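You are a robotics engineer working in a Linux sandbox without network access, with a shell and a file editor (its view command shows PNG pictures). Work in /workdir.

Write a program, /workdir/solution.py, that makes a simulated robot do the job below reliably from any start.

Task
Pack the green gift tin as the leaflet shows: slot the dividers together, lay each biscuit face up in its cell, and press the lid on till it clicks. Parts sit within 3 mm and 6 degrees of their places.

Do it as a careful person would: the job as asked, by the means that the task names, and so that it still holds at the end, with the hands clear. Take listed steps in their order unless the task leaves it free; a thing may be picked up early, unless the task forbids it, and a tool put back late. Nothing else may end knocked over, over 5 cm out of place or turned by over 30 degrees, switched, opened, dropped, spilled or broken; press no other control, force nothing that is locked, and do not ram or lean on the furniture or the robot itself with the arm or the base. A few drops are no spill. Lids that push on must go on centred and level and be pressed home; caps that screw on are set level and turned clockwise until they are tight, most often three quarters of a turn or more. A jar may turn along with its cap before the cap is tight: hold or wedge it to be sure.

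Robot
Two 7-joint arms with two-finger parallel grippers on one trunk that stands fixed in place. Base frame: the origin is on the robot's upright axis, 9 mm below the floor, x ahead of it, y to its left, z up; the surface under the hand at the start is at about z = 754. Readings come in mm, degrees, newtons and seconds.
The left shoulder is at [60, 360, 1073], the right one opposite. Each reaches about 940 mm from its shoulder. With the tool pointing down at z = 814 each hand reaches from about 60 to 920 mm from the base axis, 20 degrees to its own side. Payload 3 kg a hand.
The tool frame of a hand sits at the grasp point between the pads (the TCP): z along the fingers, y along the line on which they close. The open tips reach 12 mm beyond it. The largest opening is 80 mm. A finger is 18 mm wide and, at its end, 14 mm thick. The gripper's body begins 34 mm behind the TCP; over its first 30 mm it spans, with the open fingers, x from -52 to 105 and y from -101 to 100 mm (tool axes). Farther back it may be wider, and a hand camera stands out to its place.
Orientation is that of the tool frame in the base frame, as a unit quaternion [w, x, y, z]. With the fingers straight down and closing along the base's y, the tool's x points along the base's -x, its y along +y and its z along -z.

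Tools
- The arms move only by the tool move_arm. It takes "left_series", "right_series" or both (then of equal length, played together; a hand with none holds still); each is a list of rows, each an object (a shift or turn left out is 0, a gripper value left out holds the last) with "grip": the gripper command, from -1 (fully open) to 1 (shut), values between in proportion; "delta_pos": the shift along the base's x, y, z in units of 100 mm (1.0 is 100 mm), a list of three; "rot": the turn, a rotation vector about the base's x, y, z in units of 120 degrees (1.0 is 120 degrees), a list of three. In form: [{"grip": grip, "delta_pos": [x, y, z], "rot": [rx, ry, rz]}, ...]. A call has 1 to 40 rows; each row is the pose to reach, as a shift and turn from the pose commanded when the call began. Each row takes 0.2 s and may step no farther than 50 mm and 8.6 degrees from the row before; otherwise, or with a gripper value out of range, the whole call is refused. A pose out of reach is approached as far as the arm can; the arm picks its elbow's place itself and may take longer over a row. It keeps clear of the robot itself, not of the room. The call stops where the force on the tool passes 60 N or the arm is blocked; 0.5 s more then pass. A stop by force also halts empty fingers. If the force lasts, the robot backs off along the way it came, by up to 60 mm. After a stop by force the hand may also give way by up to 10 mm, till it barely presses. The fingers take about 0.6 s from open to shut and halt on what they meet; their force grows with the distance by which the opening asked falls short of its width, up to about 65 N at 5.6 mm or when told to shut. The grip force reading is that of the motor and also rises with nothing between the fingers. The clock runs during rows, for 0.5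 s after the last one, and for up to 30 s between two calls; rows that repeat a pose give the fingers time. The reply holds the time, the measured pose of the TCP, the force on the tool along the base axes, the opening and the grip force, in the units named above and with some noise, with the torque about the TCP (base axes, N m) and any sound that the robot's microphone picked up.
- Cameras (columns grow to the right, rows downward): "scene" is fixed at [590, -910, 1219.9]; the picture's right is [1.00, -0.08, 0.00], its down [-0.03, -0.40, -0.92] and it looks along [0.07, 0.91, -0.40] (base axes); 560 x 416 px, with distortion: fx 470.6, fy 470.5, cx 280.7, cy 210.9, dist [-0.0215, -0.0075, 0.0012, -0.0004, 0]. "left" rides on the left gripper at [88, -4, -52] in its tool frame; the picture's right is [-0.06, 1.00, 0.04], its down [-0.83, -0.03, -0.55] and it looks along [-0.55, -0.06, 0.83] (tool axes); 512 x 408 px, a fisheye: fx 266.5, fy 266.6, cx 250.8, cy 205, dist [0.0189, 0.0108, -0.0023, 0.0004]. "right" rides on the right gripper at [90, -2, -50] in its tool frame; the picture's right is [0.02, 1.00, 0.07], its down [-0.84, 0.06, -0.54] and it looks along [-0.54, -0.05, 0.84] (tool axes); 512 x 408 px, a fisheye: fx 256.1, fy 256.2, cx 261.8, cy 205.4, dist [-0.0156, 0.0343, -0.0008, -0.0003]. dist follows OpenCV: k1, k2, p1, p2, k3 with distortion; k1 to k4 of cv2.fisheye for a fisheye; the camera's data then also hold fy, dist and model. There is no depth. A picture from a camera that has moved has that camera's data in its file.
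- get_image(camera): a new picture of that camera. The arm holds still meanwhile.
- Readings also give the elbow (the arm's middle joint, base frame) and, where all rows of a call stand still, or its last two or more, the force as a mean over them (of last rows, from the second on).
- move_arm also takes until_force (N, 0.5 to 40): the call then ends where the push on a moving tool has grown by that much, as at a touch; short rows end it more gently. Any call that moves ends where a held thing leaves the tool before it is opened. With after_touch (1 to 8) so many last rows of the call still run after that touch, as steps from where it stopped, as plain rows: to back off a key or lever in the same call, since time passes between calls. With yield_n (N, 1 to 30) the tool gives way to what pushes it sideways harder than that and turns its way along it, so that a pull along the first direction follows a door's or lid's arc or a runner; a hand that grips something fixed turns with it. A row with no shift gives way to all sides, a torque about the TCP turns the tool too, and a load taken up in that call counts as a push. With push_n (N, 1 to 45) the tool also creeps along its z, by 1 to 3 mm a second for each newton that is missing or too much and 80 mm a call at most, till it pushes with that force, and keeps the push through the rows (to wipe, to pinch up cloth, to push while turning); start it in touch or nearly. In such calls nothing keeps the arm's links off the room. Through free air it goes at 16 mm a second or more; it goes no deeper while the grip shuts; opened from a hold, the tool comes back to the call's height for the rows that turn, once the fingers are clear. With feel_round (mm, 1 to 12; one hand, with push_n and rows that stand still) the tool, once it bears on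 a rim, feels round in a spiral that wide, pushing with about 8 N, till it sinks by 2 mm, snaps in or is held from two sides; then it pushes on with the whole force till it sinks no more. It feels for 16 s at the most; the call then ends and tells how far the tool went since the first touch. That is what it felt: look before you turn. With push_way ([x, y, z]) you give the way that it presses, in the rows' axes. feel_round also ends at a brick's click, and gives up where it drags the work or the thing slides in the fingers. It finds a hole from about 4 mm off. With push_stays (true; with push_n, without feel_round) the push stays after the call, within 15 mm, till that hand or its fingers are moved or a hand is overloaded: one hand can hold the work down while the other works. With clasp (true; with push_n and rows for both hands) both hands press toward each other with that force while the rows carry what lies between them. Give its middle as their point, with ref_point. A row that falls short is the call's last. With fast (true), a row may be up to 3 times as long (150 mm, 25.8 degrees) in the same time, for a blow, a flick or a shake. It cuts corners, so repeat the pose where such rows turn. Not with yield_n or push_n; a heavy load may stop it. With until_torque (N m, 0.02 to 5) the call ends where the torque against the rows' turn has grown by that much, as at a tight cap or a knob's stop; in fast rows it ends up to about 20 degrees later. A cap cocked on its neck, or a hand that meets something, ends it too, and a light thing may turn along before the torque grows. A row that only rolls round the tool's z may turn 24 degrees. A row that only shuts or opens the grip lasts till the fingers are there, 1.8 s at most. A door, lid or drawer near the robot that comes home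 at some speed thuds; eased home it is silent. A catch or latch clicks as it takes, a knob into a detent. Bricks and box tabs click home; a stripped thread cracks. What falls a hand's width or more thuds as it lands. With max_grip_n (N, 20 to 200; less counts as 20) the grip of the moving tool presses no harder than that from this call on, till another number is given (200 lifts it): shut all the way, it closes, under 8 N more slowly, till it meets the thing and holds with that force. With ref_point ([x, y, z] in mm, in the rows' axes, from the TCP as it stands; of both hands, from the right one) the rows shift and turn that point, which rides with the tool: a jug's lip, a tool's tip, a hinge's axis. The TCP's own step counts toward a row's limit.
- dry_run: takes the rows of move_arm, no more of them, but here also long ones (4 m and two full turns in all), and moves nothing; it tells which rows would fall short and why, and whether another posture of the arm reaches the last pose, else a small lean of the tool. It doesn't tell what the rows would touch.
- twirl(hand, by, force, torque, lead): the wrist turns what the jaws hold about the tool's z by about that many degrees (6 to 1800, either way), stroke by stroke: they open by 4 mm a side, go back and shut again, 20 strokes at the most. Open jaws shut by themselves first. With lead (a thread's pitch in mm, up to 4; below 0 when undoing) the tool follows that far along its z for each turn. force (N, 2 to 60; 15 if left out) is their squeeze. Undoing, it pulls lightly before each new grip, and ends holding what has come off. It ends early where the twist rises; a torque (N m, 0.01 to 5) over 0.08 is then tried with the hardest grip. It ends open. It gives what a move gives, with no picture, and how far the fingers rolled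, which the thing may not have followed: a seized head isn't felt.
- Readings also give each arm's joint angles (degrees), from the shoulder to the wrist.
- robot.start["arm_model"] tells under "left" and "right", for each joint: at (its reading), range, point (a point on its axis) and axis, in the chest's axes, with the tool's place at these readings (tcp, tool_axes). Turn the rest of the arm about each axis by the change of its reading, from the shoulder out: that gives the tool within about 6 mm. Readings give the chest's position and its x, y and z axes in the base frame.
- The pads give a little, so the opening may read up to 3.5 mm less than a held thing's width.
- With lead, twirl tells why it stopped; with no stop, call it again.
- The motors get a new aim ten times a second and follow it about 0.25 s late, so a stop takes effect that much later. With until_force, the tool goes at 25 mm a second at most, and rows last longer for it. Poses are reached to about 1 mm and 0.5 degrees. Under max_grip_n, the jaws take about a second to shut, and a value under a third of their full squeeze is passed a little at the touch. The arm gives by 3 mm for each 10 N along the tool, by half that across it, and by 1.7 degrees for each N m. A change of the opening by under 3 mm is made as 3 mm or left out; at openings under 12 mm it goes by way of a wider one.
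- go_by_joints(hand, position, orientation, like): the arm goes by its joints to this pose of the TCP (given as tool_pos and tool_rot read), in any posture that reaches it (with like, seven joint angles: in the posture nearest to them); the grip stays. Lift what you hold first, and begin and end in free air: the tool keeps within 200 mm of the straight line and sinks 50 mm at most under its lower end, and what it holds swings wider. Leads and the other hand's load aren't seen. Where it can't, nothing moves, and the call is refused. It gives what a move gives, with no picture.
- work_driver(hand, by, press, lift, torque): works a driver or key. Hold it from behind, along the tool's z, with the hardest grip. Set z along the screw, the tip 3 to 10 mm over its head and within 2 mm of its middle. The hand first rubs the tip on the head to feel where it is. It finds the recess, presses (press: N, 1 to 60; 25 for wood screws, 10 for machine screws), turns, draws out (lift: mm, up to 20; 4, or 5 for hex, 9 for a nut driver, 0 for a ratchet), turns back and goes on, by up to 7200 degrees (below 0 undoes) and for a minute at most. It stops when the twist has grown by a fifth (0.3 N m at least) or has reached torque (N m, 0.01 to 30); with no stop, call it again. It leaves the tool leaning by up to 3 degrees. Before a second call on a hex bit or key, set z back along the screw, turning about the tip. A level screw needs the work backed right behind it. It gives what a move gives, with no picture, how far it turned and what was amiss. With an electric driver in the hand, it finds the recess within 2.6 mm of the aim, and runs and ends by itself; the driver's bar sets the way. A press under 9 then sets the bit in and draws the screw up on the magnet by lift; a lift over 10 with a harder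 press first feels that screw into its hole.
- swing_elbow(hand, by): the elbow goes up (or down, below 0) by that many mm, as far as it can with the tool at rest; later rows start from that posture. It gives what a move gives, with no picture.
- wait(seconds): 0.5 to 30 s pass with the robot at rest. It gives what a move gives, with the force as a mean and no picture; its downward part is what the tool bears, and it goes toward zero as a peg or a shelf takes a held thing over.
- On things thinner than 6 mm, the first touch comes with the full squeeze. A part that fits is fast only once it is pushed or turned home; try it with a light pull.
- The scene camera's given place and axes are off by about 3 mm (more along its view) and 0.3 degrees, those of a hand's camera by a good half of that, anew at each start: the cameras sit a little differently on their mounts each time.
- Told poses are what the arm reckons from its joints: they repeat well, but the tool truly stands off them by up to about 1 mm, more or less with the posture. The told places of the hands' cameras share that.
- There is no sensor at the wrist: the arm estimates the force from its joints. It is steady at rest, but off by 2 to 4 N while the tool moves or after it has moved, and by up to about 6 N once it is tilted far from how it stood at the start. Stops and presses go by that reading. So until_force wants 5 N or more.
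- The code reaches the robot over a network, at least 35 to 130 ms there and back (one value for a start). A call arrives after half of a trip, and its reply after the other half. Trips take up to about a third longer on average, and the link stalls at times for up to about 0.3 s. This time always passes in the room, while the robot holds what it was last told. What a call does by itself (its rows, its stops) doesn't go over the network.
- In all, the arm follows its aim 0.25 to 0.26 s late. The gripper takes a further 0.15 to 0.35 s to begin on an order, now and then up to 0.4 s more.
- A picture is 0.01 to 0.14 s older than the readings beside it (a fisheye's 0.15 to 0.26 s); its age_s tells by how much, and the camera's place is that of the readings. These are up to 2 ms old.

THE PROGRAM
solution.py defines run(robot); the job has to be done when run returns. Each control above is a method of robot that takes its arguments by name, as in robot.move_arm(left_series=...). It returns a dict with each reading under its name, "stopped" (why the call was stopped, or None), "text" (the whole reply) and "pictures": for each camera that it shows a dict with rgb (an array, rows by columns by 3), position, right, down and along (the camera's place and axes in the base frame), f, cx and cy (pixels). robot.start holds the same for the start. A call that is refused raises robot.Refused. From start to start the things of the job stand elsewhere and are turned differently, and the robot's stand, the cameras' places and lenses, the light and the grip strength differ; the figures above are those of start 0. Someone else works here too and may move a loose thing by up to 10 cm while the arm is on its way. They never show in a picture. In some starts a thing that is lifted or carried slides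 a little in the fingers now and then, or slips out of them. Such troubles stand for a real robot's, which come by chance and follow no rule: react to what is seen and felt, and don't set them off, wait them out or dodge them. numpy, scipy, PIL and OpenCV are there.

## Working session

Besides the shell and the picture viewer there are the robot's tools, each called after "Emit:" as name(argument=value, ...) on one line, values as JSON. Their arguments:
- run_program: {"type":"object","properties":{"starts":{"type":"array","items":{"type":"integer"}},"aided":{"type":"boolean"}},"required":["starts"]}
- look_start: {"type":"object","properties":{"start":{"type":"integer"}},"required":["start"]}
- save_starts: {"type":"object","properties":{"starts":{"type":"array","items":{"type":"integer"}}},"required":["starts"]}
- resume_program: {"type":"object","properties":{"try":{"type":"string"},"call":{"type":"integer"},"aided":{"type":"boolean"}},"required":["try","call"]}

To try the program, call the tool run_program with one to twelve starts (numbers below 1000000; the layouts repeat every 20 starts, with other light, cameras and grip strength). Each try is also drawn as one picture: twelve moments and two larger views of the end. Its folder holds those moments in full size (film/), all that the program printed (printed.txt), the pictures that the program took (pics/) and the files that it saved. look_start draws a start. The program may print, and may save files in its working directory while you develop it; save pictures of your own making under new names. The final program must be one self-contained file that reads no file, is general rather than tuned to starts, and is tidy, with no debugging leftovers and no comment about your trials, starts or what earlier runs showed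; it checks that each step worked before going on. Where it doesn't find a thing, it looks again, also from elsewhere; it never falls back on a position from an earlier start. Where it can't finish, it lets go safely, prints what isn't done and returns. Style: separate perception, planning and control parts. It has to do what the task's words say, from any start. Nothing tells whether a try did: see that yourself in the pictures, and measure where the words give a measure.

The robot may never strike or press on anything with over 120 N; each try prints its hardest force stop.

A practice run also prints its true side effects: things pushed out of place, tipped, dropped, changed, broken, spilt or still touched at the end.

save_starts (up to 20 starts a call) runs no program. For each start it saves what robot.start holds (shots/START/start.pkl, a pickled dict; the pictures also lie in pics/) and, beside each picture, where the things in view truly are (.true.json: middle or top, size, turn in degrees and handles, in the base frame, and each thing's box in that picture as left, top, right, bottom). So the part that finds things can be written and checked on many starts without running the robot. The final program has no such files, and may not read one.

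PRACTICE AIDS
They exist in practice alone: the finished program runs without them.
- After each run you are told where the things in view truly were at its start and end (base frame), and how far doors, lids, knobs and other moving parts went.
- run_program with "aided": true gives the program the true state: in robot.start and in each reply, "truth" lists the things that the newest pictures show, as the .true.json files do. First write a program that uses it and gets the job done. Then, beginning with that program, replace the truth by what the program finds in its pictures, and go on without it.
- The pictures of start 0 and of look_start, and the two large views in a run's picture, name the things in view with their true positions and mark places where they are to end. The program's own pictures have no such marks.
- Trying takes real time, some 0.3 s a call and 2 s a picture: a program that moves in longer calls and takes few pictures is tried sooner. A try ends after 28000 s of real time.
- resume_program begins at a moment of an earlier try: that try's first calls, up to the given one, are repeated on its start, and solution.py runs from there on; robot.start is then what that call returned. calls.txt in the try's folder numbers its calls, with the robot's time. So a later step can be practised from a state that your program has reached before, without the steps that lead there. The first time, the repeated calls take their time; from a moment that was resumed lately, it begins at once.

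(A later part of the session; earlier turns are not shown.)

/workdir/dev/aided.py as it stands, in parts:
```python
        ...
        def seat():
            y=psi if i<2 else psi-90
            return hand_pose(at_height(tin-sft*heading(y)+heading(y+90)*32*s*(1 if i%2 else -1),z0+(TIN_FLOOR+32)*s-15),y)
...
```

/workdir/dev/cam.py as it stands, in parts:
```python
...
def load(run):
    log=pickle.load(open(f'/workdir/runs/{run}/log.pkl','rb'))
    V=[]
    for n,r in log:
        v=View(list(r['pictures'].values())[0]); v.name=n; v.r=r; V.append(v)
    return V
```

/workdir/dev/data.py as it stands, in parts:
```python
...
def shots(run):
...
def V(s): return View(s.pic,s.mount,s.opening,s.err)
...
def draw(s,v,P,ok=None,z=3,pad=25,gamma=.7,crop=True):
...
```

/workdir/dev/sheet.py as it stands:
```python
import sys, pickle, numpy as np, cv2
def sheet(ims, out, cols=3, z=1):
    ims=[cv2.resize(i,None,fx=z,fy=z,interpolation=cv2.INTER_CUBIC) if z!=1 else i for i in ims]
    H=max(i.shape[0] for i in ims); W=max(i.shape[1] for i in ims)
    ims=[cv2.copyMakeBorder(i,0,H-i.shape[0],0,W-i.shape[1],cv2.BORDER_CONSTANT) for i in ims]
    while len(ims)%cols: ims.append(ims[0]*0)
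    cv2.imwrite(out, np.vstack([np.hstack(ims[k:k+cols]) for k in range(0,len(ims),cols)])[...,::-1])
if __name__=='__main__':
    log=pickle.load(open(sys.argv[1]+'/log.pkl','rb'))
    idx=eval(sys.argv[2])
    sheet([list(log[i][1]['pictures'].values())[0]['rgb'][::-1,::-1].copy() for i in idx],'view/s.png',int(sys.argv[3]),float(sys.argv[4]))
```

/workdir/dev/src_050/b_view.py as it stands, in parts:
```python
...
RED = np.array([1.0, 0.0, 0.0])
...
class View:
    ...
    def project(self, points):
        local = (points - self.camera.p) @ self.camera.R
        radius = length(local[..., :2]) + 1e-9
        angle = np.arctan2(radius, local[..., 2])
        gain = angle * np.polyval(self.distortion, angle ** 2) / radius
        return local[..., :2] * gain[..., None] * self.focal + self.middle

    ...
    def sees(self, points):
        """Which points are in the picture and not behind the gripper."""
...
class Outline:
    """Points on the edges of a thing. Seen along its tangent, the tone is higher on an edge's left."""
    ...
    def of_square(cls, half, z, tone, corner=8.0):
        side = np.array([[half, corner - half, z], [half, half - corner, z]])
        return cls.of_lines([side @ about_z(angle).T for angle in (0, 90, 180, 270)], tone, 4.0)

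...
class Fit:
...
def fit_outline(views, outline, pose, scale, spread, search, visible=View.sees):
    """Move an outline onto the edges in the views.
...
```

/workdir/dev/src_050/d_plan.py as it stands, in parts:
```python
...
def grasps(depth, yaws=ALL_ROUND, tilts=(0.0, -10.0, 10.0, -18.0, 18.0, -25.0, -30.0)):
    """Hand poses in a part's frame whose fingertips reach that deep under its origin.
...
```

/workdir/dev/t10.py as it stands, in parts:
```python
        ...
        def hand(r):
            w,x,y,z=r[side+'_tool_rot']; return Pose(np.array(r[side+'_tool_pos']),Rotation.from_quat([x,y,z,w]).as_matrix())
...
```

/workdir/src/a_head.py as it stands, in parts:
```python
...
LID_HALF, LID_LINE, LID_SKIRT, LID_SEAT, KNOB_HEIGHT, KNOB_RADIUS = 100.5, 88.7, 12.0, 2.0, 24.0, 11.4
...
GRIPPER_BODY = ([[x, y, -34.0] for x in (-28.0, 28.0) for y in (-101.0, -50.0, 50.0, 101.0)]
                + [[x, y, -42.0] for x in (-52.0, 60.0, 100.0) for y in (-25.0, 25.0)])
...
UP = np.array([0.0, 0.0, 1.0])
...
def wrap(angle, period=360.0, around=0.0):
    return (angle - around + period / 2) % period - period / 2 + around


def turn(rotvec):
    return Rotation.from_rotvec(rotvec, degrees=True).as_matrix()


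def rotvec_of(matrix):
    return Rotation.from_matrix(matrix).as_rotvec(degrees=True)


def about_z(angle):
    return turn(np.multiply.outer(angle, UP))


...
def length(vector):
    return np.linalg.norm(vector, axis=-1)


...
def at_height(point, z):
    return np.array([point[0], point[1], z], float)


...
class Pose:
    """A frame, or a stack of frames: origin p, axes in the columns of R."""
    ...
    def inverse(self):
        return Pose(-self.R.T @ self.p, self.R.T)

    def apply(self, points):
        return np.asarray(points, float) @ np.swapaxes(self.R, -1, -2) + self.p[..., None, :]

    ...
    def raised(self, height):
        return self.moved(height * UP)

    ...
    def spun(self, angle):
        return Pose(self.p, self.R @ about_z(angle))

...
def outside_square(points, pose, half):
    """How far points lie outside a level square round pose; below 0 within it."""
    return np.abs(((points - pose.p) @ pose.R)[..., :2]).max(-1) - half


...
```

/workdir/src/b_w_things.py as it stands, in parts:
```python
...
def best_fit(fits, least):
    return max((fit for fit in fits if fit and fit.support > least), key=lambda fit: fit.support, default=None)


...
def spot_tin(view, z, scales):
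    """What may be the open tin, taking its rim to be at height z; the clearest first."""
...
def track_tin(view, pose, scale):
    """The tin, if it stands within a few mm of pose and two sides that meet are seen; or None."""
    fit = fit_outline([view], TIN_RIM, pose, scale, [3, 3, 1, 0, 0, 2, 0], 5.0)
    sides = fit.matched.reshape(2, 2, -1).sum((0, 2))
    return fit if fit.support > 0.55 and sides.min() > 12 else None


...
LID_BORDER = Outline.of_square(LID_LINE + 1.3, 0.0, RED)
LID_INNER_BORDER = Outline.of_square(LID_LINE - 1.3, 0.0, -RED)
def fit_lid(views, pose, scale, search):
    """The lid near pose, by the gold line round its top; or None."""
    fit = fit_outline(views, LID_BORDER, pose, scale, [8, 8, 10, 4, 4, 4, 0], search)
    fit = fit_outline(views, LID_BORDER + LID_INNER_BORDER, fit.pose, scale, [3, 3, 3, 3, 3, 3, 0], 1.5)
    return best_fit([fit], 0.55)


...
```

View /workdir/view/s.png

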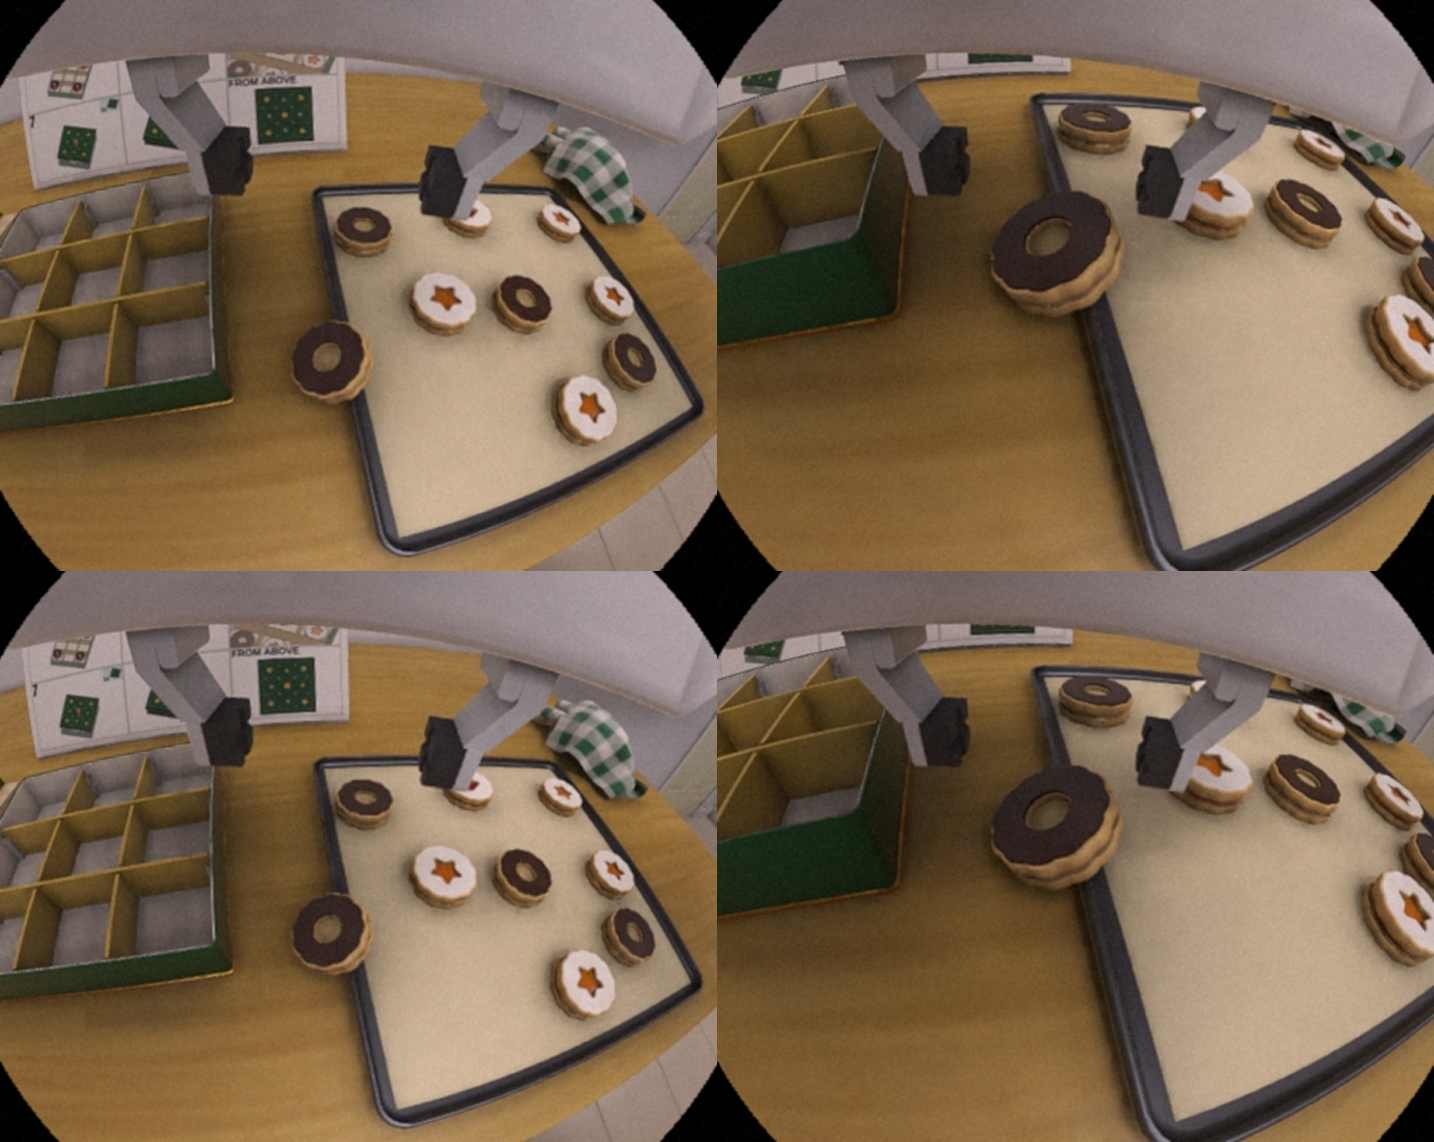

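```bash
cd /workdir && awk -F'[][]' '$2>=360 && $2<=440' runs/052_start618/notes.txt | cut -c1-200; python3 - <<'E'
exec(open('dev/data.py').read())
L=pickle.load(open('runs/052_start614/rec.pkl','rb')); r=L[198][2]; w,x,y,z=r['left_tool_rot']; h=Pose(np.array(r['left_tool_pos']),Rotation.from_quat([x,y,z,w]).as_matrix())
tin=Pose(np.array([723,48,787.]),about_z(-4.)); P=h.apply(GRIPPER_BODY); print(np.c_[outside_square(P,tin,101),P[:,2]-787])
S=[s for s in shots('052_start618') if 378<=s.i<=440]; print([(s.i,s.cam,s.stack[5:45]) for s in S])
ims=[]
tin=Pose(np.array([643,-125,795.8]),about_z(2.))
for s in S:
    v=V(s); f=track_tin(v,tin,1.0579)
    if f: print(s.i,s.cam,f.pose.p,f.pose.yaw,f.support)
    if s.i>412:
        f=fit_lid([v],Pose(at_height(tin.p,v.hand.p[2]-24 if s.opening<40 else 803),tin.R),1.0579,8.)
        if f: print(s.i,'lid',f.pose.p,f.pose.yaw,f.pose.R[:,2],f.support,'hand',v.hand.p,(f.pose.inverse()*v.hand).p); ims.append(draw(s,v,f.pose.apply(1.0579*LID_BORDER.points),z=2,crop=False))
sheet(ims,'view/s.png',2,.75)
E
```

```text
[360] lower deliver_biscuit right [ 0.04  0.46 -0.25] [-0.06  0.46 -0.45] 0.24
[370] look_into (1, -1) [ 1.81 -0.51  0.  ] 2.1
[370] cells c0.6/-3 c1.9/2 c1.1/-1 c0.4/-2 a2.2/1 a0.7/1 a0.9/-0 a0.8/0 r0.9/1
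[370] STEP lay the raspberry biscuit in cell (0, 0) True t 551.0
[377] lid [216.96 337.12 -16.61] -43.89 6.83 0.99
[385] look_into (-1, -1) [0.19 0.07 0.  ] -2.33
[391] look_into (1, 0) [ 1.77 -1.49  0.  ] 0.24
[391] cells c1.0/-3 c2.1/3 c1.4/-0 c0.2/-2 a2.3/0 a0.5/0 a1.0/-1 a0.9/0 r1.3/-0
[405] RUB [ 1.81 -1.44  0.  ] 0.24
[408] cells c0.6/-4 c2.2/1 c1.2/-2 c0.3/-2 a0.2/0 a0.6/0 a0.9/-1 a0.9/0 r1.0/1
[413] lower take left [0.59 0.28 0.49] [ 0.49 -0.02  0.52] 0.13
[414] clamp left 24.0 lean 13.67
[433] press [-0.14  0.76  6.23] 15.0:-2 12.0:-0 8.5:1 6.4:4 6.4:8 6.4:14 6.5:18 6.5:23 6.5:28 6.4:33 6.4:38 6.4:44 6.3:48 6.1:53
[434] STEP set the lid on True t 659.4
[439] lid [-3.31  0.35  8.17] 0.8 2.95 1.0
[[147.91  69.74]
 [103.72  49.71]
 [ 17.08  10.43]
 [-27.11  -9.6 ]
 [132.01  63.  ]
 [ 87.82  42.97]
 [  6.13   3.69]
 [ -9.59 -16.34]
 [ 85.59  50.07]
 [ 42.27  30.43]
 [ 59.63  36.59]
 [ 44.22  16.95]
 [ 97.68  31.78]
 [ 82.27  12.14]]
[(379, 'left', 'look_at<view_tin<inspect_cells<w<set_lid'), (381, 'left', 'look_at<look_into<w<inspect_cells<w<set_'), (383, 'left', 'look_at<look_into<w<inspect_cells<w<set_'), (385, 'left', 'look_at<look_into<w<inspect_cells<w<set_'), (387, 'left', 'look_at<look_into<w<inspect_cells<w<set_'), (389, 'left', 'look_at<look_into<w<inspect_cells<w<set_'), (391, 'left', 'look_at<look_into<w<inspect_cells<w<set_'), (408, 'right', 'look_at<view_tin<inspect_cells<w<centre_'), (411, 'left', 'set_lid_on'), (417, 'left', 'set_lid_on'), (437, 'left', 'look_at<look_from_two_sides<view_lid<w<p'), (439, 'left', 'look_at<look_from_two_sides<view_lid<w<p')]
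379 left [ 643.91 -124.38  796.6 ] 1.3834778222583992 0.9883720930232558
381 left [ 643.82 -124.21  796.17] 1.3495209562600081 1.0
383 left [ 643.4  -124.93  795.82] 1.3423614256134186 1.0
385 left [ 643.37 -125.17  796.06] 1.3746998670282977 0.9931972789115646
387 left [ 643.63 -124.61  796.45] 1.3737130489592033 0.9181286549707602
389 left [ 643.45 -124.6   796.16] 1.4066685702011057 1.0
391 left [ 643.42 -125.02  796.17] 1.3734775605950347 1.0
408 right [ 643.25 -124.94  796.28] 1.291730747823948 1.0
417 lid [ 641.88 -124.96  829.48] 0.7651111953611291 [-0.01 -0.    1.  ] 0.6050955414012739 hand [ 642.4  -124.52  853.08] [ 0.81  0.48 23.59]
437 left [ 642.82 -129.85  794.78] 2.1306090065701255 0.8546511627906976
437 lid [ 640.07 -124.41  804.65] 2.0902094777402596 [-0.05 -0.    1.  ] 1.0 hand [ 638.85 -120.91  958.06] [  6.51   3.3  153.27]
439 left [ 645.87 -124.52  798.62] 2.16718181757831 0.6976744186046512
439 lid [ 639.83 -124.83  804.39] 2.077103327417092 [-0.05 -0.    1.  ] 1.0 hand [ 639.8  -130.27  958.18] [  7.65  -5.61 153.6 ]
```

View /workdir/view/s.png

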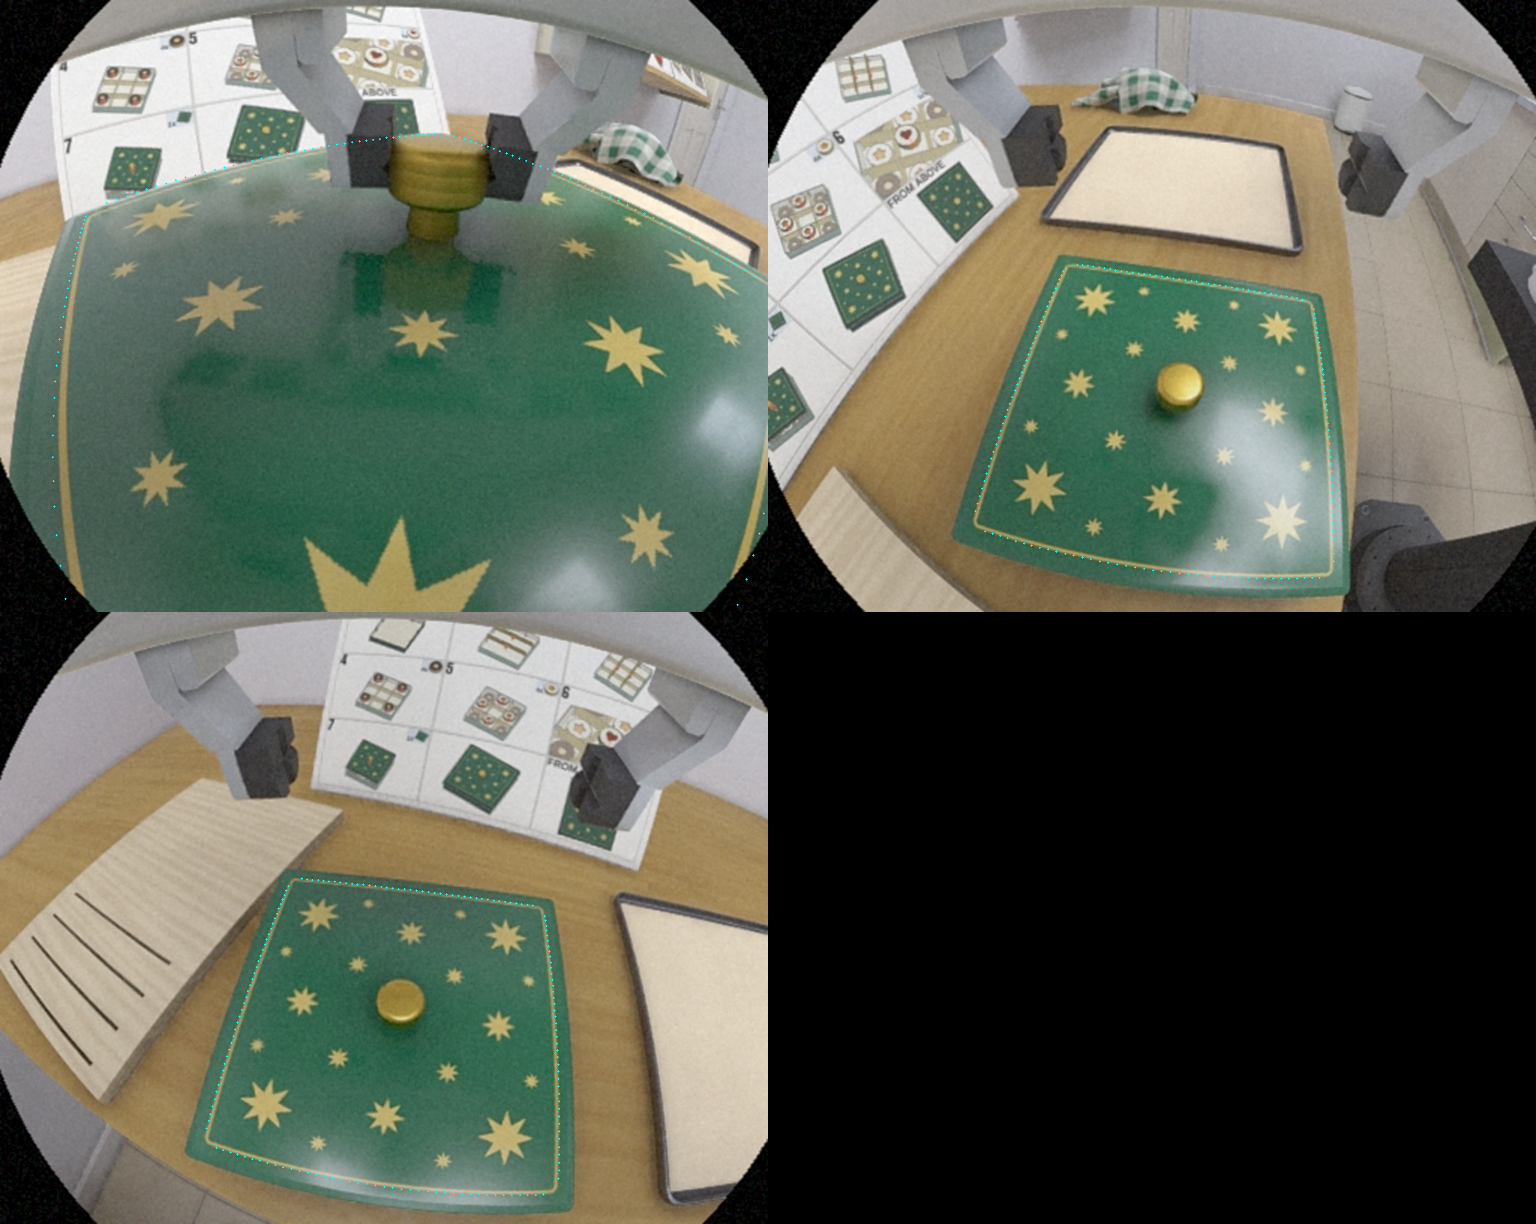

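```bash
cd /workdir && cat > dev/t42.py <<'E'
exec(open('dev/data.py').read())
for r in sys.argv[1:]:
    N=open(f'runs/{r}/notes.txt').read().split('\n'); sc=float([l for l in N if '] tin' in l][0].split(']')[2].split()[1])
    S=[s for s in shots(r) if s.stack=='look<set_lid_on' and s.opening<40]
    if not S: continue
    s=S[-1]; v=V(s); yaw=float([l for l in N if '] prepared' in l][0].split(']')[2].split()[0])
    T=[x for x in shots(r) if 'view_tin<inspect' in x.stack][-1]; vt=V(T); z=float([l for l in N if '] tin' in l][0].split('[')[2].split(']')[0].split()[2]); tin=spot_tin(vt,z,[sc])[0].pose
    G=grasps(14-KNOB_HEIGHT*sc); seat=Pose(tin.p,about_z(wrap(tin.yaw,90))).raised(2*sc+30)
    c=min(((length(rotvec_of((seat.spun(a)*G).R@v.hand.R.T)),a) for a in (0,90,180,270)),key=lambda c:c[0].min()); g=G[c[0].argmin()]
    guess=v.hand*g.inverse(); f=fit_lid([v],guess,sc,8.)
    fs=best_fit([fit_lid([v],guess*Pose(dz*UP,turn([a,b,0])),sc,8.) for a,b,dz in ((0,0,0),(2.5,0,0),(-2.5,0,0),(0,2.5,0),(0,-2.5,0),(0,0,3),(0,0,-3))],.5)
    d=lambda f:(round(f.support,2),(guess.inverse()*f.pose).p.round(1),rotvec_of((guess.inverse()*f.pose).R).round(1))
    P=[l for l in N if '] press' in l and int(l[1:l.index(']')])>s.i][0].split(']')[2].split()
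    print(r[1:3],r[9:],int(g.lean),*d(f),'|',*d(fs),*P[3:5],*P[-3:])
E
ls runs | grep -E '^0(46|47|51|52)' | OMP_NUM_THREADS=1 xargs -P8 -n1 python3 dev/t42.py 2>&1 | sort
```

```text
                                                                                                                                                                  ~~~~~~~~~~~~~~~~~~~^^^
    T=[x for x in shots(r) if 'view_tin<inspect' in x.stack][-1]; vt=V(T); z=float([l for l in N if '] tin' in l][0].split('[')[2].split(']')[0].split()[2]); tin=spot_tin(vt,z,[sc])[0].pose
  File "/workdir/dev/t42.py", line 7, in <module>
46 406 0 0.73 [ 0.1 -0.4 -0.1] [-0.   0.1  0.1] | 0.73 [ 0.1 -0.4 -0.1] [-0.   0.1  0.1] 3.9:-1 1.5:3 -8.5:32 -8.6:37 -9.7:40
46 407 0 0.75 [ 0.   0.6 -0.8] [-0.3  0.2  0.2] | 0.76 [ 0.   0.6 -0.8] [-0.3  0.2  0.2] 4.6:-1 2.1:0 2.1:0 1.9:9 0.5:14
46 408 0 0.82 [-0.2  0.7  0.7] [-0.4 -0.1  0.2] | 0.82 [-0.2  0.7  0.7] [-0.4 -0.1  0.2] 3.9:1 1.7:3 1.7:3 1.5:8 0.3:13
46 411 0 0.84 [-0.2  1.2 -0. ] [-0.3 -0.   0.4] | 0.84 [-0.2  1.2 -0. ] [-0.3 -0.   0.4] 4.0:-1 2.2:3 2.0:20 1.9:25 1.1:29
46 413 0 0.8 [ 0.8 -0.2 -0.4] [ 0.2 -0.3 -0.1] | 0.8 [ 0.8 -0.2 -0.4] [ 0.2 -0.3 -0.1] 4.6:1 2.5:2 2.3:26 2.1:32 1.6:36
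46 414 0 0.87 [-0.  -0.9 -0.1] [0.1 0.1 0.2] | 0.88 [-0.  -0.9 -0.1] [0.1 0.1 0.2] 3.8:-1 2.1:2 1.9:29 1.9:33 0.9:38
46 415 0 0.73 [ 0.  -0.2  0.1] [ 0.1  0.1 -0.2] | 0.73 [ 0.  -0.2  0.1] [ 0.1  0.1 -0.2] 4.5:-1 2.5:2 2.2:22 2.2:29 0.9:34
46 416 9 0.84 [-0.1  2.5 -0.7] [-0.1 -0.   0. ] | 0.84 [-0.2  2.5 -0.7] [-0.1 -0.1  0. ] 4.5:-1 3.0:2 2.7:20 2.6:28 1.8:32
46 418 17 0.57 [ 3.1 -3.3 -0.8] [ 0.4 -1.  -0.3] | 0.57 [ 3.1 -3.3 -0.8] [ 0.4 -1.  -0.3] 4.0:1 3.0:4 2.8:9 2.7:15 1.6:18
46 419 0 0.69 [ 0.1 -0.2 -0.5] [-0.1 -0.2  0.3] | 0.69 [ 0.1 -0.2 -0.5] [-0.1 -0.2  0.3] 4.6:-0 2.3:2 1.9:33 1.9:37 -0.3:35
47 410 0 0.78 [-0.6 -0.3  0.1] [-0.2 -0.1  0.3] | 0.78 [-0.6 -0.3  0.1] [-0.2 -0.1  0.3] 4.4:-0 2.4:4 -2.3:29 -2.6:33 -9.1:29
47 413 0 0.8 [-0.2  0.1 -0.5] [-0.2  0.   0.1] | 0.8 [-0.2  0.1 -0.5] [-0.2  0.   0.1] 4.8:-1 2.4:2 2.2:26 2.0:31 1.1:35
47 414 0 0.88 [ 0.1 -0.9  0.3] [-0.1 -0.4 -0. ] | 0.88 [ 0.1 -0.9  0.3] [-0.1 -0.4 -0. ] 4.7:-2 2.2:2 2.1:30 2.1:35 1.1:40
47 424 9 0.82 [-0.5  0.4  0.1] [ 0.1  0.2 -0.3] | 0.82 [-0.5  0.4  0.1] [ 0.1  0.2 -0.3] 3.4:-1 1.7:2 1.6:8 1.5:15 0.7:18
47 430 0 0.78 [-0.  -0.3  0.3] [-0.2 -0.   0.3] | 0.78 [-0.  -0.3  0.3] [-0.2 -0.   0.3] 3.7:-2 2.0:1 1.8:31 1.7:35 0.8:41
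47 437 0 0.8 [ 1.  -0.5 -0.1] [ 0.   0.3 -0.2] | 0.8 [ 1.  -0.5 -0.1] [ 0.   0.3 -0.2] 3.9:-3 1.7:0 1.4:29 1.3:36 0.3:40
51 600 10 0.74 [ 0.6 -0.9 -0.4] [-0.4  0.2 -0.3] | 0.74 [ 0.6 -0.9 -0.4] [-0.4  0.2 -0.3] 3.6:-1 1.6:1 1.4:22 1.3:26 0.4:28
51 601 0 0.78 [ 0.2  0.6 -0.4] [-0.2  0.1 -0.2] | 0.78 [ 0.2  0.6 -0.4] [-0.2  0.1 -0.2] 4.1:3 1.8:4 1.8:4 1.6:10 0.5:14
51 602 0 0.78 [ 0.4 -0.4  0.4] [0.1 0.  0.5] | 0.78 [ 0.4 -0.4  0.4] [0.1 0.  0.5] 3.6:-1 2.1:6 1.9:28 1.8:36 0.7:41
51 603 0 0.73 [-0.6 -0.3  0.1] [0.1 0.1 0.1] | 0.73 [-0.6 -0.3  0.1] [0.1 0.1 0.1] 3.7:-3 2.6:0 2.6:0 2.4:5 1.5:9
51 604 9 0.73 [-0.3  0.3  1.1] [ 0.4 -0.   0.3] | 0.73 [-0.3  0.3  1.1] [ 0.4 -0.   0.3] 4.0:-2 2.9:3 2.6:25 2.6:32 1.6:35
51 605 25 0.82 [0.3 0.  0. ] [0.2 0.4 0. ] | 0.82 [0.3 0.  0. ] [0.2 0.4 0. ] 4.0:-0 3.0:4 2.7:29 2.5:36 1.6:41
51 606 0 0.82 [0.8 0.2 0.1] [-0.2  0.2 -0.3] | 0.82 [0.8 0.2 0.1] [-0.2  0.2 -0.3] 3.9:-1 2.5:1 2.1:29 0.1:31 -3.8:32
51 607 0 0.83 [-0.3 -0.7  0.2] [0.2 0.  0.2] | 0.83 [-0.3 -0.7  0.2] [0.2 0.  0.2] 3.7:-1 2.8:3 2.8:3 2.7:9 1.5:18
51 608 0 0.84 [ 0.1  1.  -1. ] [-0.5 -0.   0.2] | 0.84 [ 0.1  1.2 -1. ] [-0.7 -0.   0.2] 4.0:1 1.8:3 0.9:17 0.8:24 -0.5:27
51 609 0 0.79 [ 1.   0.5 -5.2] [-0.8 -1.4 -0.4] | 0.79 [ 1.   0.5 -5.2] [-0.8 -1.4 -0.4] 4.3:-2 2.0:1 1.8:23 1.6:28 0.5:33
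51 610 0 0.75 [ 0.3 -0.6 -0.4] [0.2 0.  0.4] | 0.75 [ 0.3 -0.6 -0.4] [0.2 0.  0.4] 4.6:0 2.2:2 1.9:29 1.8:36 1.2:39
51 611 0 0.83 [ 1.7 -0.7 -0.1] [0.1 0.7 0.1] | 0.83 [ 1.7 -0.7 -0.1] [0.1 0.7 0.1] 4.1:0 2.7:3 1.9:26 1.8:31 1.0:36
52 612 0 0.83 [-0.1  0.8 -0.3] [-0.5 -0.4  0.4] | 0.83 [-0.1  0.8 -0.3] [-0.5 -0.4  0.4] 4.4:-1 2.6:2 2.4:20 2.3:28 1.3:32
52 613 0 0.77 [ 0.5  0.4 -0.3] [0.1 0.1 0.1] | 0.77 [ 0.5  0.4 -0.3] [0.1 0.1 0.1] 3.9:-1 2.5:2 2.3:20 2.2:26 1.3:29
52 615 0 0.77 [-0.3 -0.2 -1. ] [ 0.4  0.  -0. ] | 0.77 [-0.3 -0.2 -1. ] [ 0.4  0.  -0. ] 4.3:-3 1.3:-4 0.8:16 0.8:21 -0.4:25
52 616 9 0.8 [ 0.8  0.5 -0.1] [-0.   0.1  0.2] | 0.8 [ 0.8  0.5 -0.1] [-0.   0.1  0.2] 3.8:-2 1.5:2 -6.4:22 -6.5:31 -7.5:35
52 617 0 0.81 [ 0.1 -0.7  0.1] [-0.3  0.1  0.3] | 0.81 [ 0.1 -0.7  0.1] [-0.3  0.1  0.3] 3.5:-1 1.6:2 1.4:19 1.3:26 0.6:30
52 618 17 0.56 [3.7 0.2 0.3] [ 0.3 -0.3 -0.4] | 0.56 [3.7 0.2 0.3] [ 0.3 -0.3 -0.4] 6.4:4 6.4:8 6.4:44 6.3:48 6.1:53
52 619 0 0.66 [ 0.1 -0.   0. ] [ 0.   0.1 -0.1] | 0.66 [ 0.1 -0.   0. ] [ 0.   0.1 -0.1] 4.2:-0 1.8:2 1.8:22 1.7:27 0.6:31
52 624 10 0.76 [-0.3 -0.6 -0.3] [ 0.3 -0.1 -0.5] | 0.76 [-0.3 -0.6 -0.3] [ 0.3 -0.1 -0.5] 3.3:-0 1.7:1 1.6:7 1.5:12 0.5:18
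52 637 0 0.79 [-0.8 -0.6  0.4] [-0.   0.  -0.1] | 0.79 [-0.8 -0.6  0.4] [-0.   0.  -0.1] 3.5:-3 1.8:-0 1.6:7 1.6:12 0.7:18
52 645 24 1.0 [-0.7 -0.1 -0.7] [-0.2 -0.1 -0.4] | 1.0 [-0.7 -0.1 -0.7] [-0.2 -0.1 -0.4] 3.9:0 2.5:5 2.5:5 2.2:10 1.4:13
52 660 0 0.73 [ 0.4 -0.7 -0. ] [-0.2  0.1  0.1] | 0.73 [ 0.4 -0.7 -0. ] [-0.2  0.1  0.1] 3.8:0 3.0:5 3.0:5 2.9:10 2.0:13
IndexError: list index out of range
Traceback (most recent call last):
```

```bash
cd /workdir && python3 - <<'E'
s=open('dev/t42.py').read()
s=s.replace("for r in sys.argv","""def fl2(views,pose,scale,search):
    def vis(view,points):
        return view.sees(points)&(length(view.project(points)-view.project(points+0.03*(points-pose.p)))>1.1)
    fit = fit_outline(views, LID_BORDER, pose, scale, [8, 8, 10, 4, 4, 4, 0], search,vis)
    return fit_outline(views, LID_BORDER + LID_INNER_BORDER, fit.pose, scale, [3, 3, 3, 3, 3, 3, 0], 1.5,vis)
def fl3(views,pose,scale,search):
    fit = fit_outline(views, LID_BORDER, pose, scale, [8, 8, 10, 4, 4, 4, 2], search)
    return fit_outline(views, LID_BORDER + LID_INNER_BORDER, fit.pose, fit.scale, [3, 3, 3, 3, 3, 3, 1], 1.5)
for r in sys.argv""")
s=s.replace("    d=lambda","    fs=fl2([v],guess,sc,8.); f3=fl3([v],guess,sc,8.)\n    if r.endswith('18'): sheet([draw(s,v,x.pose.apply(x.scale*(LID_BORDER+LID_INNER_BORDER).points),x.matched,z=2,crop=False) for x in (Fit(guess,sc,f.seen,f.seen),f,fs,f3)],f'view/s{r[9:]}.png',2,.8)\n    d=lambda").replace("*P[3:5],*P[-3:]","'|',*d(f3),round(f3.scale/sc,3)")
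open('dev/t43.py','w').write(s)
E
python3 dev/t43.py 046_start418 052_start618 046_start416 051_start609 052_start619 051_start600 051_start603
```

```text
46 418 17 0.57 [ 3.1 -3.3 -0.8] [ 0.4 -1.  -0.3] | 0.58 [ 3.1 -3.5 -0.8] [ 0.6 -0.9 -0.3] | 0.57 [ 2.9 -3.2 -0.7] [ 0.4 -1.  -0.3] 0.998
52 618 17 0.56 [3.7 0.2 0.3] [ 0.3 -0.3 -0.4] | 0.57 [13.8  1.6 -0.8] [-0.2  0.3 -0. ] | 0.56 [3.6 0.3 0.4] [ 0.3 -0.3 -0.4] 0.999
46 416 9 0.84 [-0.1  2.5 -0.7] [-0.1 -0.   0. ] | 0.83 [-0.1  2.5 -0.7] [-0.1 -0.   0. ] | 0.84 [-0.1  2.4 -0.6] [-0.1 -0.   0. ] 0.999
51 609 0 0.79 [ 1.   0.5 -5.2] [-0.8 -1.4 -0.4] | 0.79 [ 1.   0.5 -5.2] [-0.8 -1.4 -0.4] | 0.79 [ 1.   0.5 -5.1] [-0.8 -1.4 -0.4] 0.999
52 619 0 0.66 [ 0.1 -0.   0. ] [ 0.   0.1 -0.1] | 0.66 [ 0.1 -0.   0. ] [ 0.   0.1 -0.1] | 0.66 [ 0.1 -0.   0. ] [ 0.   0.1 -0.1] 1.0
51 600 10 0.74 [ 0.6 -0.9 -0.4] [-0.4  0.2 -0.3] | 0.74 [ 0.6 -0.9 -0.4] [-0.4  0.2 -0.3] | 0.74 [ 0.6 -0.8 -0.3] [-0.4  0.2 -0.3] 0.999
51 603 0 0.73 [-0.6 -0.3  0.1] [0.1 0.1 0.1] | 0.73 [-0.6 -0.3  0.1] [0.1 0.1 0.1] | 0.73 [-0.6 -0.3  0.1] [0.1 0.1 0.1] 1.0
```

View /workdir/view/s618.png

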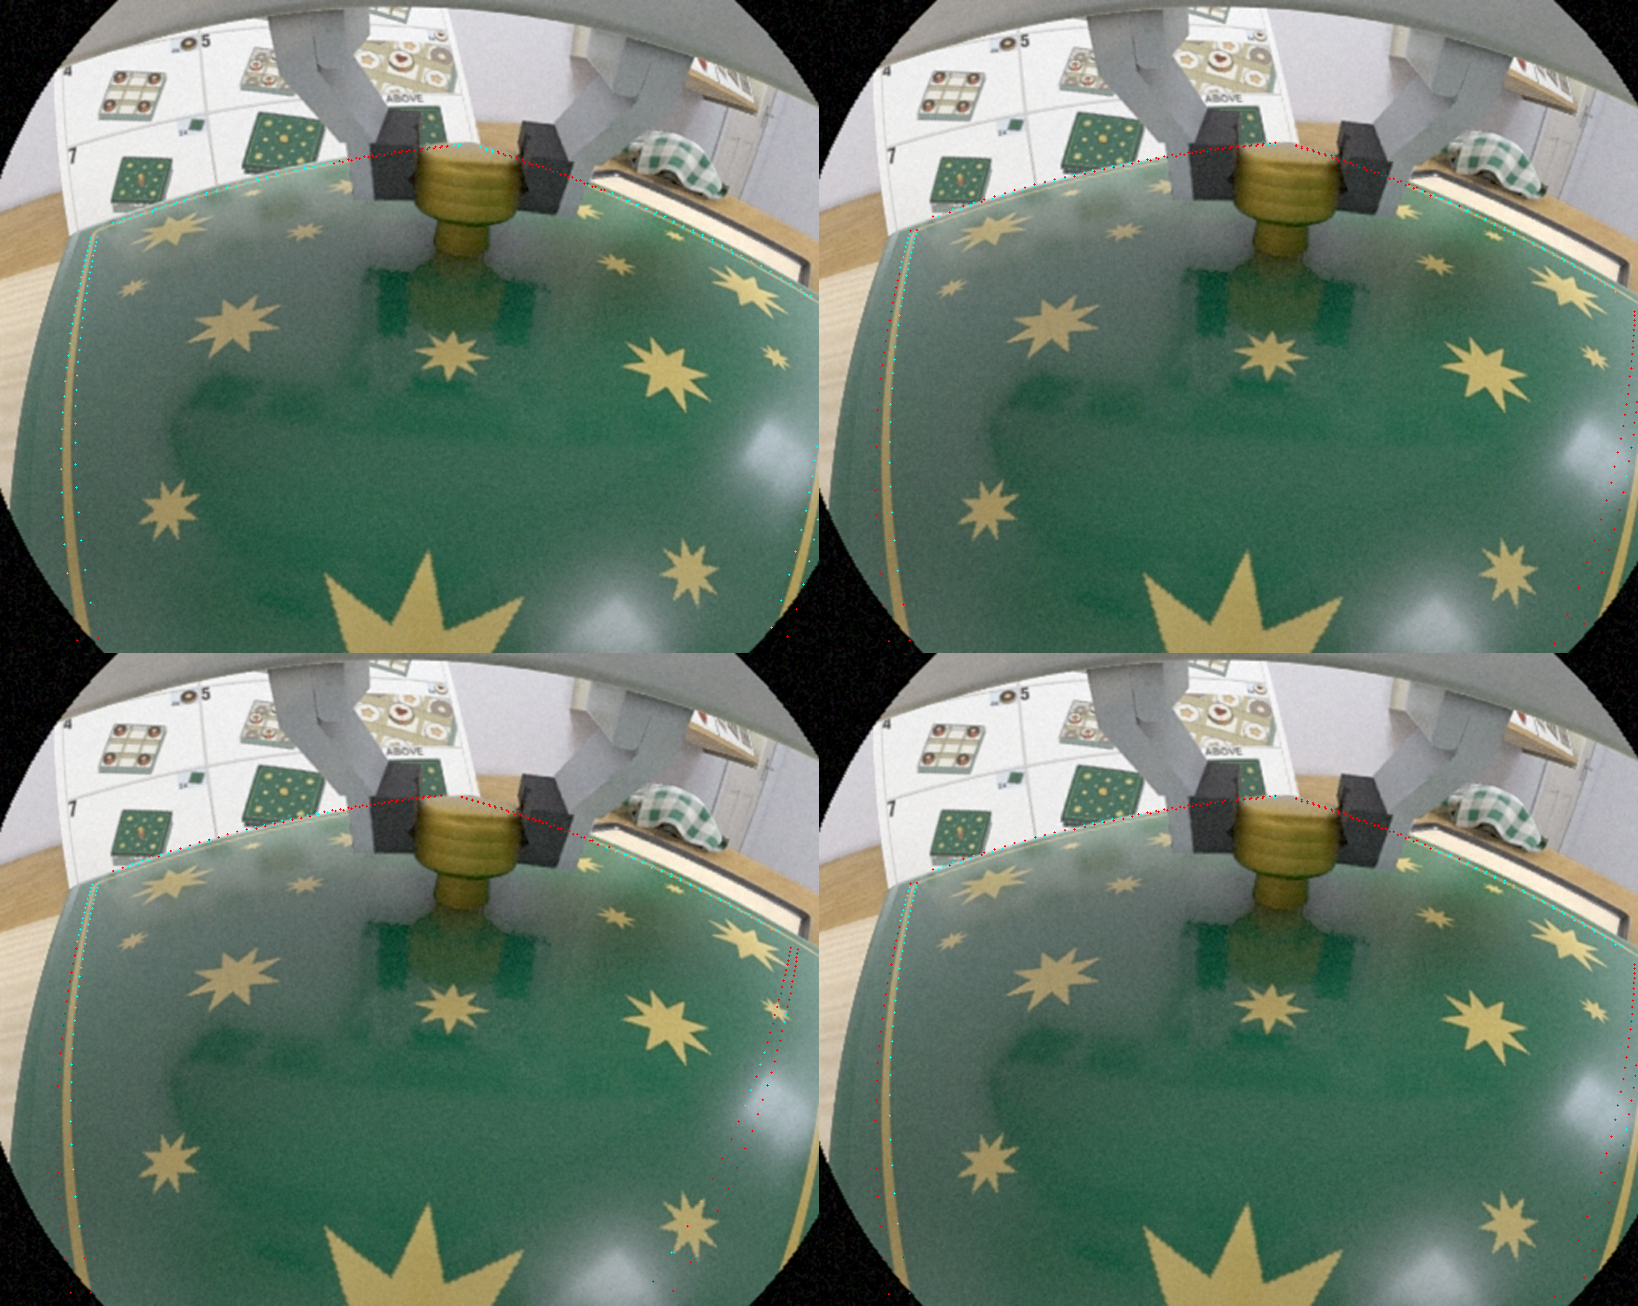

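```bash
cd /workdir && python3 - <<'E'
s=open('dev/t42.py').read()
s=s.replace("for r in sys.argv","""def fl2(views,pose,scale,search,w):
    A=Outline.of_square(LID_LINE + w, 0.0, RED); B=Outline.of_square(LID_LINE - w, 0.0, -RED)
    rough = fit_outline(views, A, pose, scale, [8, 8, 10, 4, 4, 4, 0], search)
    return best_fit([fit_outline(views, A+B, p, scale, [3, 3, 3, 3, 3, 3, 0], 1.5) for p in (rough.pose,pose)],0)
for r in sys.argv""").replace("tin=spot_tin(vt,z,[sc])[0].pose","tin=spot_tin(vt,z,[sc])\n    if not tin: print('NOTIN',r,T.i); continue\n    tin=tin[0].pose")
s=s.replace("    d=lambda","    fs=fl2([v],guess,sc,8.,1.3); f3=fl2([v],guess,sc,8.,1.0); W=[V(x) for x in shots(r) if 'view_lid' in x.stack][-2:]; ww=[round(fl2(W,tin.raised(2),sc,10.,w).support,2) for w in (1.3,1.0)]\n    d=lambda").replace("*P[3:5],*P[-3:]","'|',*d(f3),*ww").replace("*d(f),'|',","*d(f)[:2],'|',")
open('dev/t43.py','w').write(s)
E
ls runs | grep -E '^0(46|47|51|52)' | OMP_NUM_THREADS=1 xargs -P8 -n1 python3 dev/t43.py 2>&1 | sort
```

```text
46 406 0 0.73 [ 0.1 -0.4 -0.1] | 0.73 [ 0.1 -0.4 -0.1] [-0.   0.1  0.1] | 1.0 [ 0.4 -0.   0.1] [0.1 0.1 0.1] 0.98 0.95
46 407 0 0.75 [ 0.   0.6 -0.8] | 0.76 [ 0.   0.6 -0.8] [-0.3  0.2  0.2] | 1.0 [ 0.3  0.2 -0.8] [-0.2  0.3  0.2] 1.0 1.0
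46 408 0 0.82 [-0.2  0.7  0.7] | 0.82 [-0.2  0.7  0.7] [-0.4 -0.1  0.2] | 0.99 [-0.5  0.5  0.7] [-0.3 -0.   0.2] 0.99 0.89
46 411 0 0.84 [-0.2  1.2 -0. ] | 0.84 [-0.2  1.2 -0. ] [-0.3 -0.   0.4] | 1.0 [-0.5  0.8 -0.1] [-0.3 -0.2  0.4] 1.0 1.0
46 413 0 0.8 [ 0.8 -0.2 -0.4] | 0.8 [ 0.8 -0.2 -0.4] [ 0.2 -0.3 -0.1] | 1.0 [ 0.3 -0.5 -0.4] [ 0.3 -0.4 -0.2] 1.0 0.98
46 414 0 0.87 [-0.  -0.9 -0.1] | 0.87 [-0.  -0.9 -0.1] [0.1 0.1 0.2] | 1.0 [ 0.2 -0.6 -0.2] [0.1 0.2 0.1] 1.0 1.0
46 415 0 0.73 [ 0.  -0.2  0.1] | 0.73 [ 0.  -0.2  0.1] [ 0.1  0.1 -0.2] | 1.0 [-0.2 -0.5 -0.2] [-0.   0.2 -0.2] 1.0 0.98
46 416 9 0.84 [-0.1  2.5 -0.7] | 0.84 [-0.1  2.5 -0.7] [-0.1 -0.   0. ] | 0.98 [-0.3  1.9 -0.7] [-0.  -0.1 -0. ] 1.0 1.0
46 418 17 0.57 [ 3.1 -3.3 -0.8] | 0.57 [ 3.1 -3.3 -0.8] [ 0.4 -1.  -0.3] | 0.78 [ 2.7 -3.1 -0.7] [ 0.4 -1.  -0.3] 1.0 1.0
46 419 0 0.69 [ 0.1 -0.2 -0.5] | 0.69 [ 0.1 -0.2 -0.5] [-0.1 -0.2  0.3] | 1.0 [-0.3  0.1 -0.3] [-0.1 -0.2  0.3] 1.0 1.0
47 410 0 0.78 [-0.6 -0.3  0.1] | 0.78 [-0.6 -0.3  0.1] [-0.2 -0.1  0.3] | 1.0 [-0.2 -0.   0. ] [-0.2  0.1  0.3] 1.0 1.0
47 413 0 0.8 [-0.2  0.1 -0.5] | 0.8 [-0.2  0.1 -0.5] [-0.2  0.   0.1] | 1.0 [-0.7 -0.3 -0.5] [ 0.  -0.1 -0. ] 1.0 1.0
47 414 0 0.88 [ 0.1 -0.9  0.3] | 0.88 [ 0.1 -0.9  0.3] [-0.1 -0.4 -0. ] | 0.99 [ 0.3 -0.5  0.2] [-0.1 -0.3 -0.1] 1.0 1.0
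47 424 9 0.82 [-0.5  0.4  0.1] | 0.82 [-0.5  0.4  0.1] [ 0.1  0.2 -0.3] | 1.0 [-0.3  0.1 -0.1] [-0.   0.1 -0.4] 0.98 0.96
47 430 0 0.78 [-0.  -0.3  0.3] | 0.78 [-0.  -0.3  0.3] [-0.2 -0.   0.3] | 0.99 [0.5 0.1 0.3] [-0.4  0.1  0.2] 1.0 0.97
47 437 0 0.8 [ 1.  -0.5 -0.1] | 0.8 [ 1.  -0.5 -0.1] [ 0.   0.3 -0.2] | 1.0 [ 0.6 -0.6 -0.1] [ 0.   0.2 -0.2] 1.0 1.0
51 600 10 0.74 [ 0.6 -0.9 -0.4] | 0.74 [ 0.6 -0.9 -0.4] [-0.4  0.2 -0.3] | 1.0 [ 0.1 -0.5 -0.3] [-0.3  0.1 -0.2] 1.0 1.0
51 601 0 0.78 [ 0.2  0.6 -0.4] | 0.78 [ 0.2  0.6 -0.4] [-0.2  0.1 -0.2] | 1.0 [-0.2  0.2 -0.5] [-0.1 -0.  -0. ] 0.98 0.95
51 602 0 0.78 [ 0.4 -0.4  0.4] | 0.78 [ 0.4 -0.4  0.4] [0.1 0.  0.5] | 1.0 [-0.1 -0.2  0.3] [ 0.2 -0.2  0.3] 1.0 1.0
51 603 0 0.73 [-0.6 -0.3  0.1] | 0.73 [-0.6 -0.3  0.1] [0.1 0.1 0.1] | 1.0 [-0.2  0.1  0.1] [-0.   0.1  0.1] 1.0 1.0
51 604 9 0.73 [-0.3  0.3  1.1] | 0.73 [-0.3  0.3  1.1] [ 0.4 -0.   0.3] | 0.99 [-0.3  0.1  0.6] [-0.  -0.5  0.2] 1.0 0.97
51 605 25 0.82 [0.3 0.  0. ] | 0.83 [0.3 0.  0. ] [0.2 0.4 0. ] | 1.0 [ 0.1 -0.1  0.1] [0.1 0.2 0.1] 1.0 1.0
51 606 0 0.82 [0.8 0.2 0.1] | 0.82 [0.8 0.2 0.1] [-0.2  0.2 -0.3] | 0.97 [ 0.4  0.  -0. ] [-0.1  0.1 -0.2] 0.96 0.92
51 607 0 0.83 [-0.3 -0.7  0.2] | 0.83 [-0.3 -0.7  0.2] [0.2 0.  0.2] | 1.0 [ 0.1 -0.8  0.2] [0.2 0.  0.1] 1.0 1.0
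51 608 0 0.84 [ 0.1  1.  -1. ] | 0.84 [ 0.1  1.  -1. ] [-0.5 -0.   0.2] | 1.0 [-0.4  1.1 -1. ] [-0.6 -0.   0.2] 1.0 0.97
51 609 0 0.79 [ 1.   0.5 -5.2] | 0.79 [ 1.   0.5 -5.2] [-0.8 -1.4 -0.4] | 1.0 [ 1.1  0.9 -5.1] [-0.8 -1.5 -0.5] 0.95 0.91
51 610 0 0.75 [ 0.3 -0.6 -0.4] | 0.75 [ 0.3 -0.6 -0.4] [0.2 0.  0.4] | 0.99 [ 0.  -0.2 -0.4] [ 0.1 -0.1  0.3] 1.0 1.0
51 611 0 0.83 [ 1.7 -0.7 -0.1] | 0.83 [ 1.7 -0.7 -0.1] [0.1 0.7 0.1] | 0.99 [ 1.4 -0.2 -0. ] [-0.   0.6  0.1] 1.0 0.85
52 612 0 0.83 [-0.1  0.8 -0.3] | 0.83 [-0.1  0.8 -0.3] [-0.5 -0.4  0.4] | 0.99 [ 0.3  0.7 -0.3] [-0.5 -0.3  0.4] 0.99 0.95
52 613 0 0.77 [ 0.5  0.4 -0.3] | 0.77 [ 0.5  0.4 -0.3] [0.1 0.1 0.1] | 1.0 [ 0.2  0.9 -0.3] [-0.1  0.   0. ] 1.0 1.0
52 615 0 0.77 [-0.3 -0.2 -1. ] | 0.77 [-0.3 -0.2 -1. ] [ 0.4  0.  -0. ] | 1.0 [ 0.1 -0.4 -0.9] [ 0.4  0.  -0. ] 1.0 0.97
52 616 9 0.8 [ 0.8  0.5 -0.1] | 0.8 [ 0.8  0.5 -0.1] [-0.   0.1  0.2] | 0.95 [ 0.8 -0.  -0.2] [0.1 0.1 0.1] 1.0 1.0
52 617 0 0.81 [ 0.1 -0.7  0.1] | 0.81 [ 0.1 -0.7  0.1] [-0.3  0.1  0.3] | 0.9 [-0.3 -0.8 -0. ] [-0.4 -0.   0.3] 0.96 0.85
52 618 17 0.56 [3.7 0.2 0.3] | 0.68 [-0.5  0.9 -0.3] [ 0.1  0.2 -0. ] | 0.8 [-0.2  0.6 -0.5] [0.2 0.2 0.1] 1.0 0.93
52 619 0 0.66 [ 0.1 -0.   0. ] | 0.66 [ 0.1 -0.   0. ] [ 0.   0.1 -0.1] | 0.96 [ 0.5 -0.4  0.2] [ 0.   0.1 -0.1] 1.0 1.0
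52 624 10 0.76 [-0.3 -0.6 -0.3] | 0.76 [-0.3 -0.6 -0.3] [ 0.3 -0.1 -0.5] | 0.98 [ 0.3 -0.2 -0.3] [ 0.1 -0.1 -0.3] 1.0 0.97
52 637 0 0.79 [-0.8 -0.6  0.4] | 0.79 [-0.8 -0.6  0.4] [-0.   0.  -0.1] | 1.0 [-0.3 -0.7  0.4] [-0.   0.  -0.1] 1.0 1.0
52 645 24 1.0 [-0.7 -0.1 -0.7] | 1.0 [-0.7 -0.1 -0.7] [-0.2 -0.1 -0.4] | 1.0 [-0.8 -0.2 -0.7] [-0.  -0.3 -0.4] 1.0 0.92
52 660 0 0.73 [ 0.4 -0.7 -0. ] | 0.73 [ 0.4 -0.7 -0. ] [-0.2  0.1  0.1] | 0.98 [ 0.2 -0.3  0.1] [-0.2  0.2  0.2] 0.93 0.85
NOTIN 047_start429 343
```

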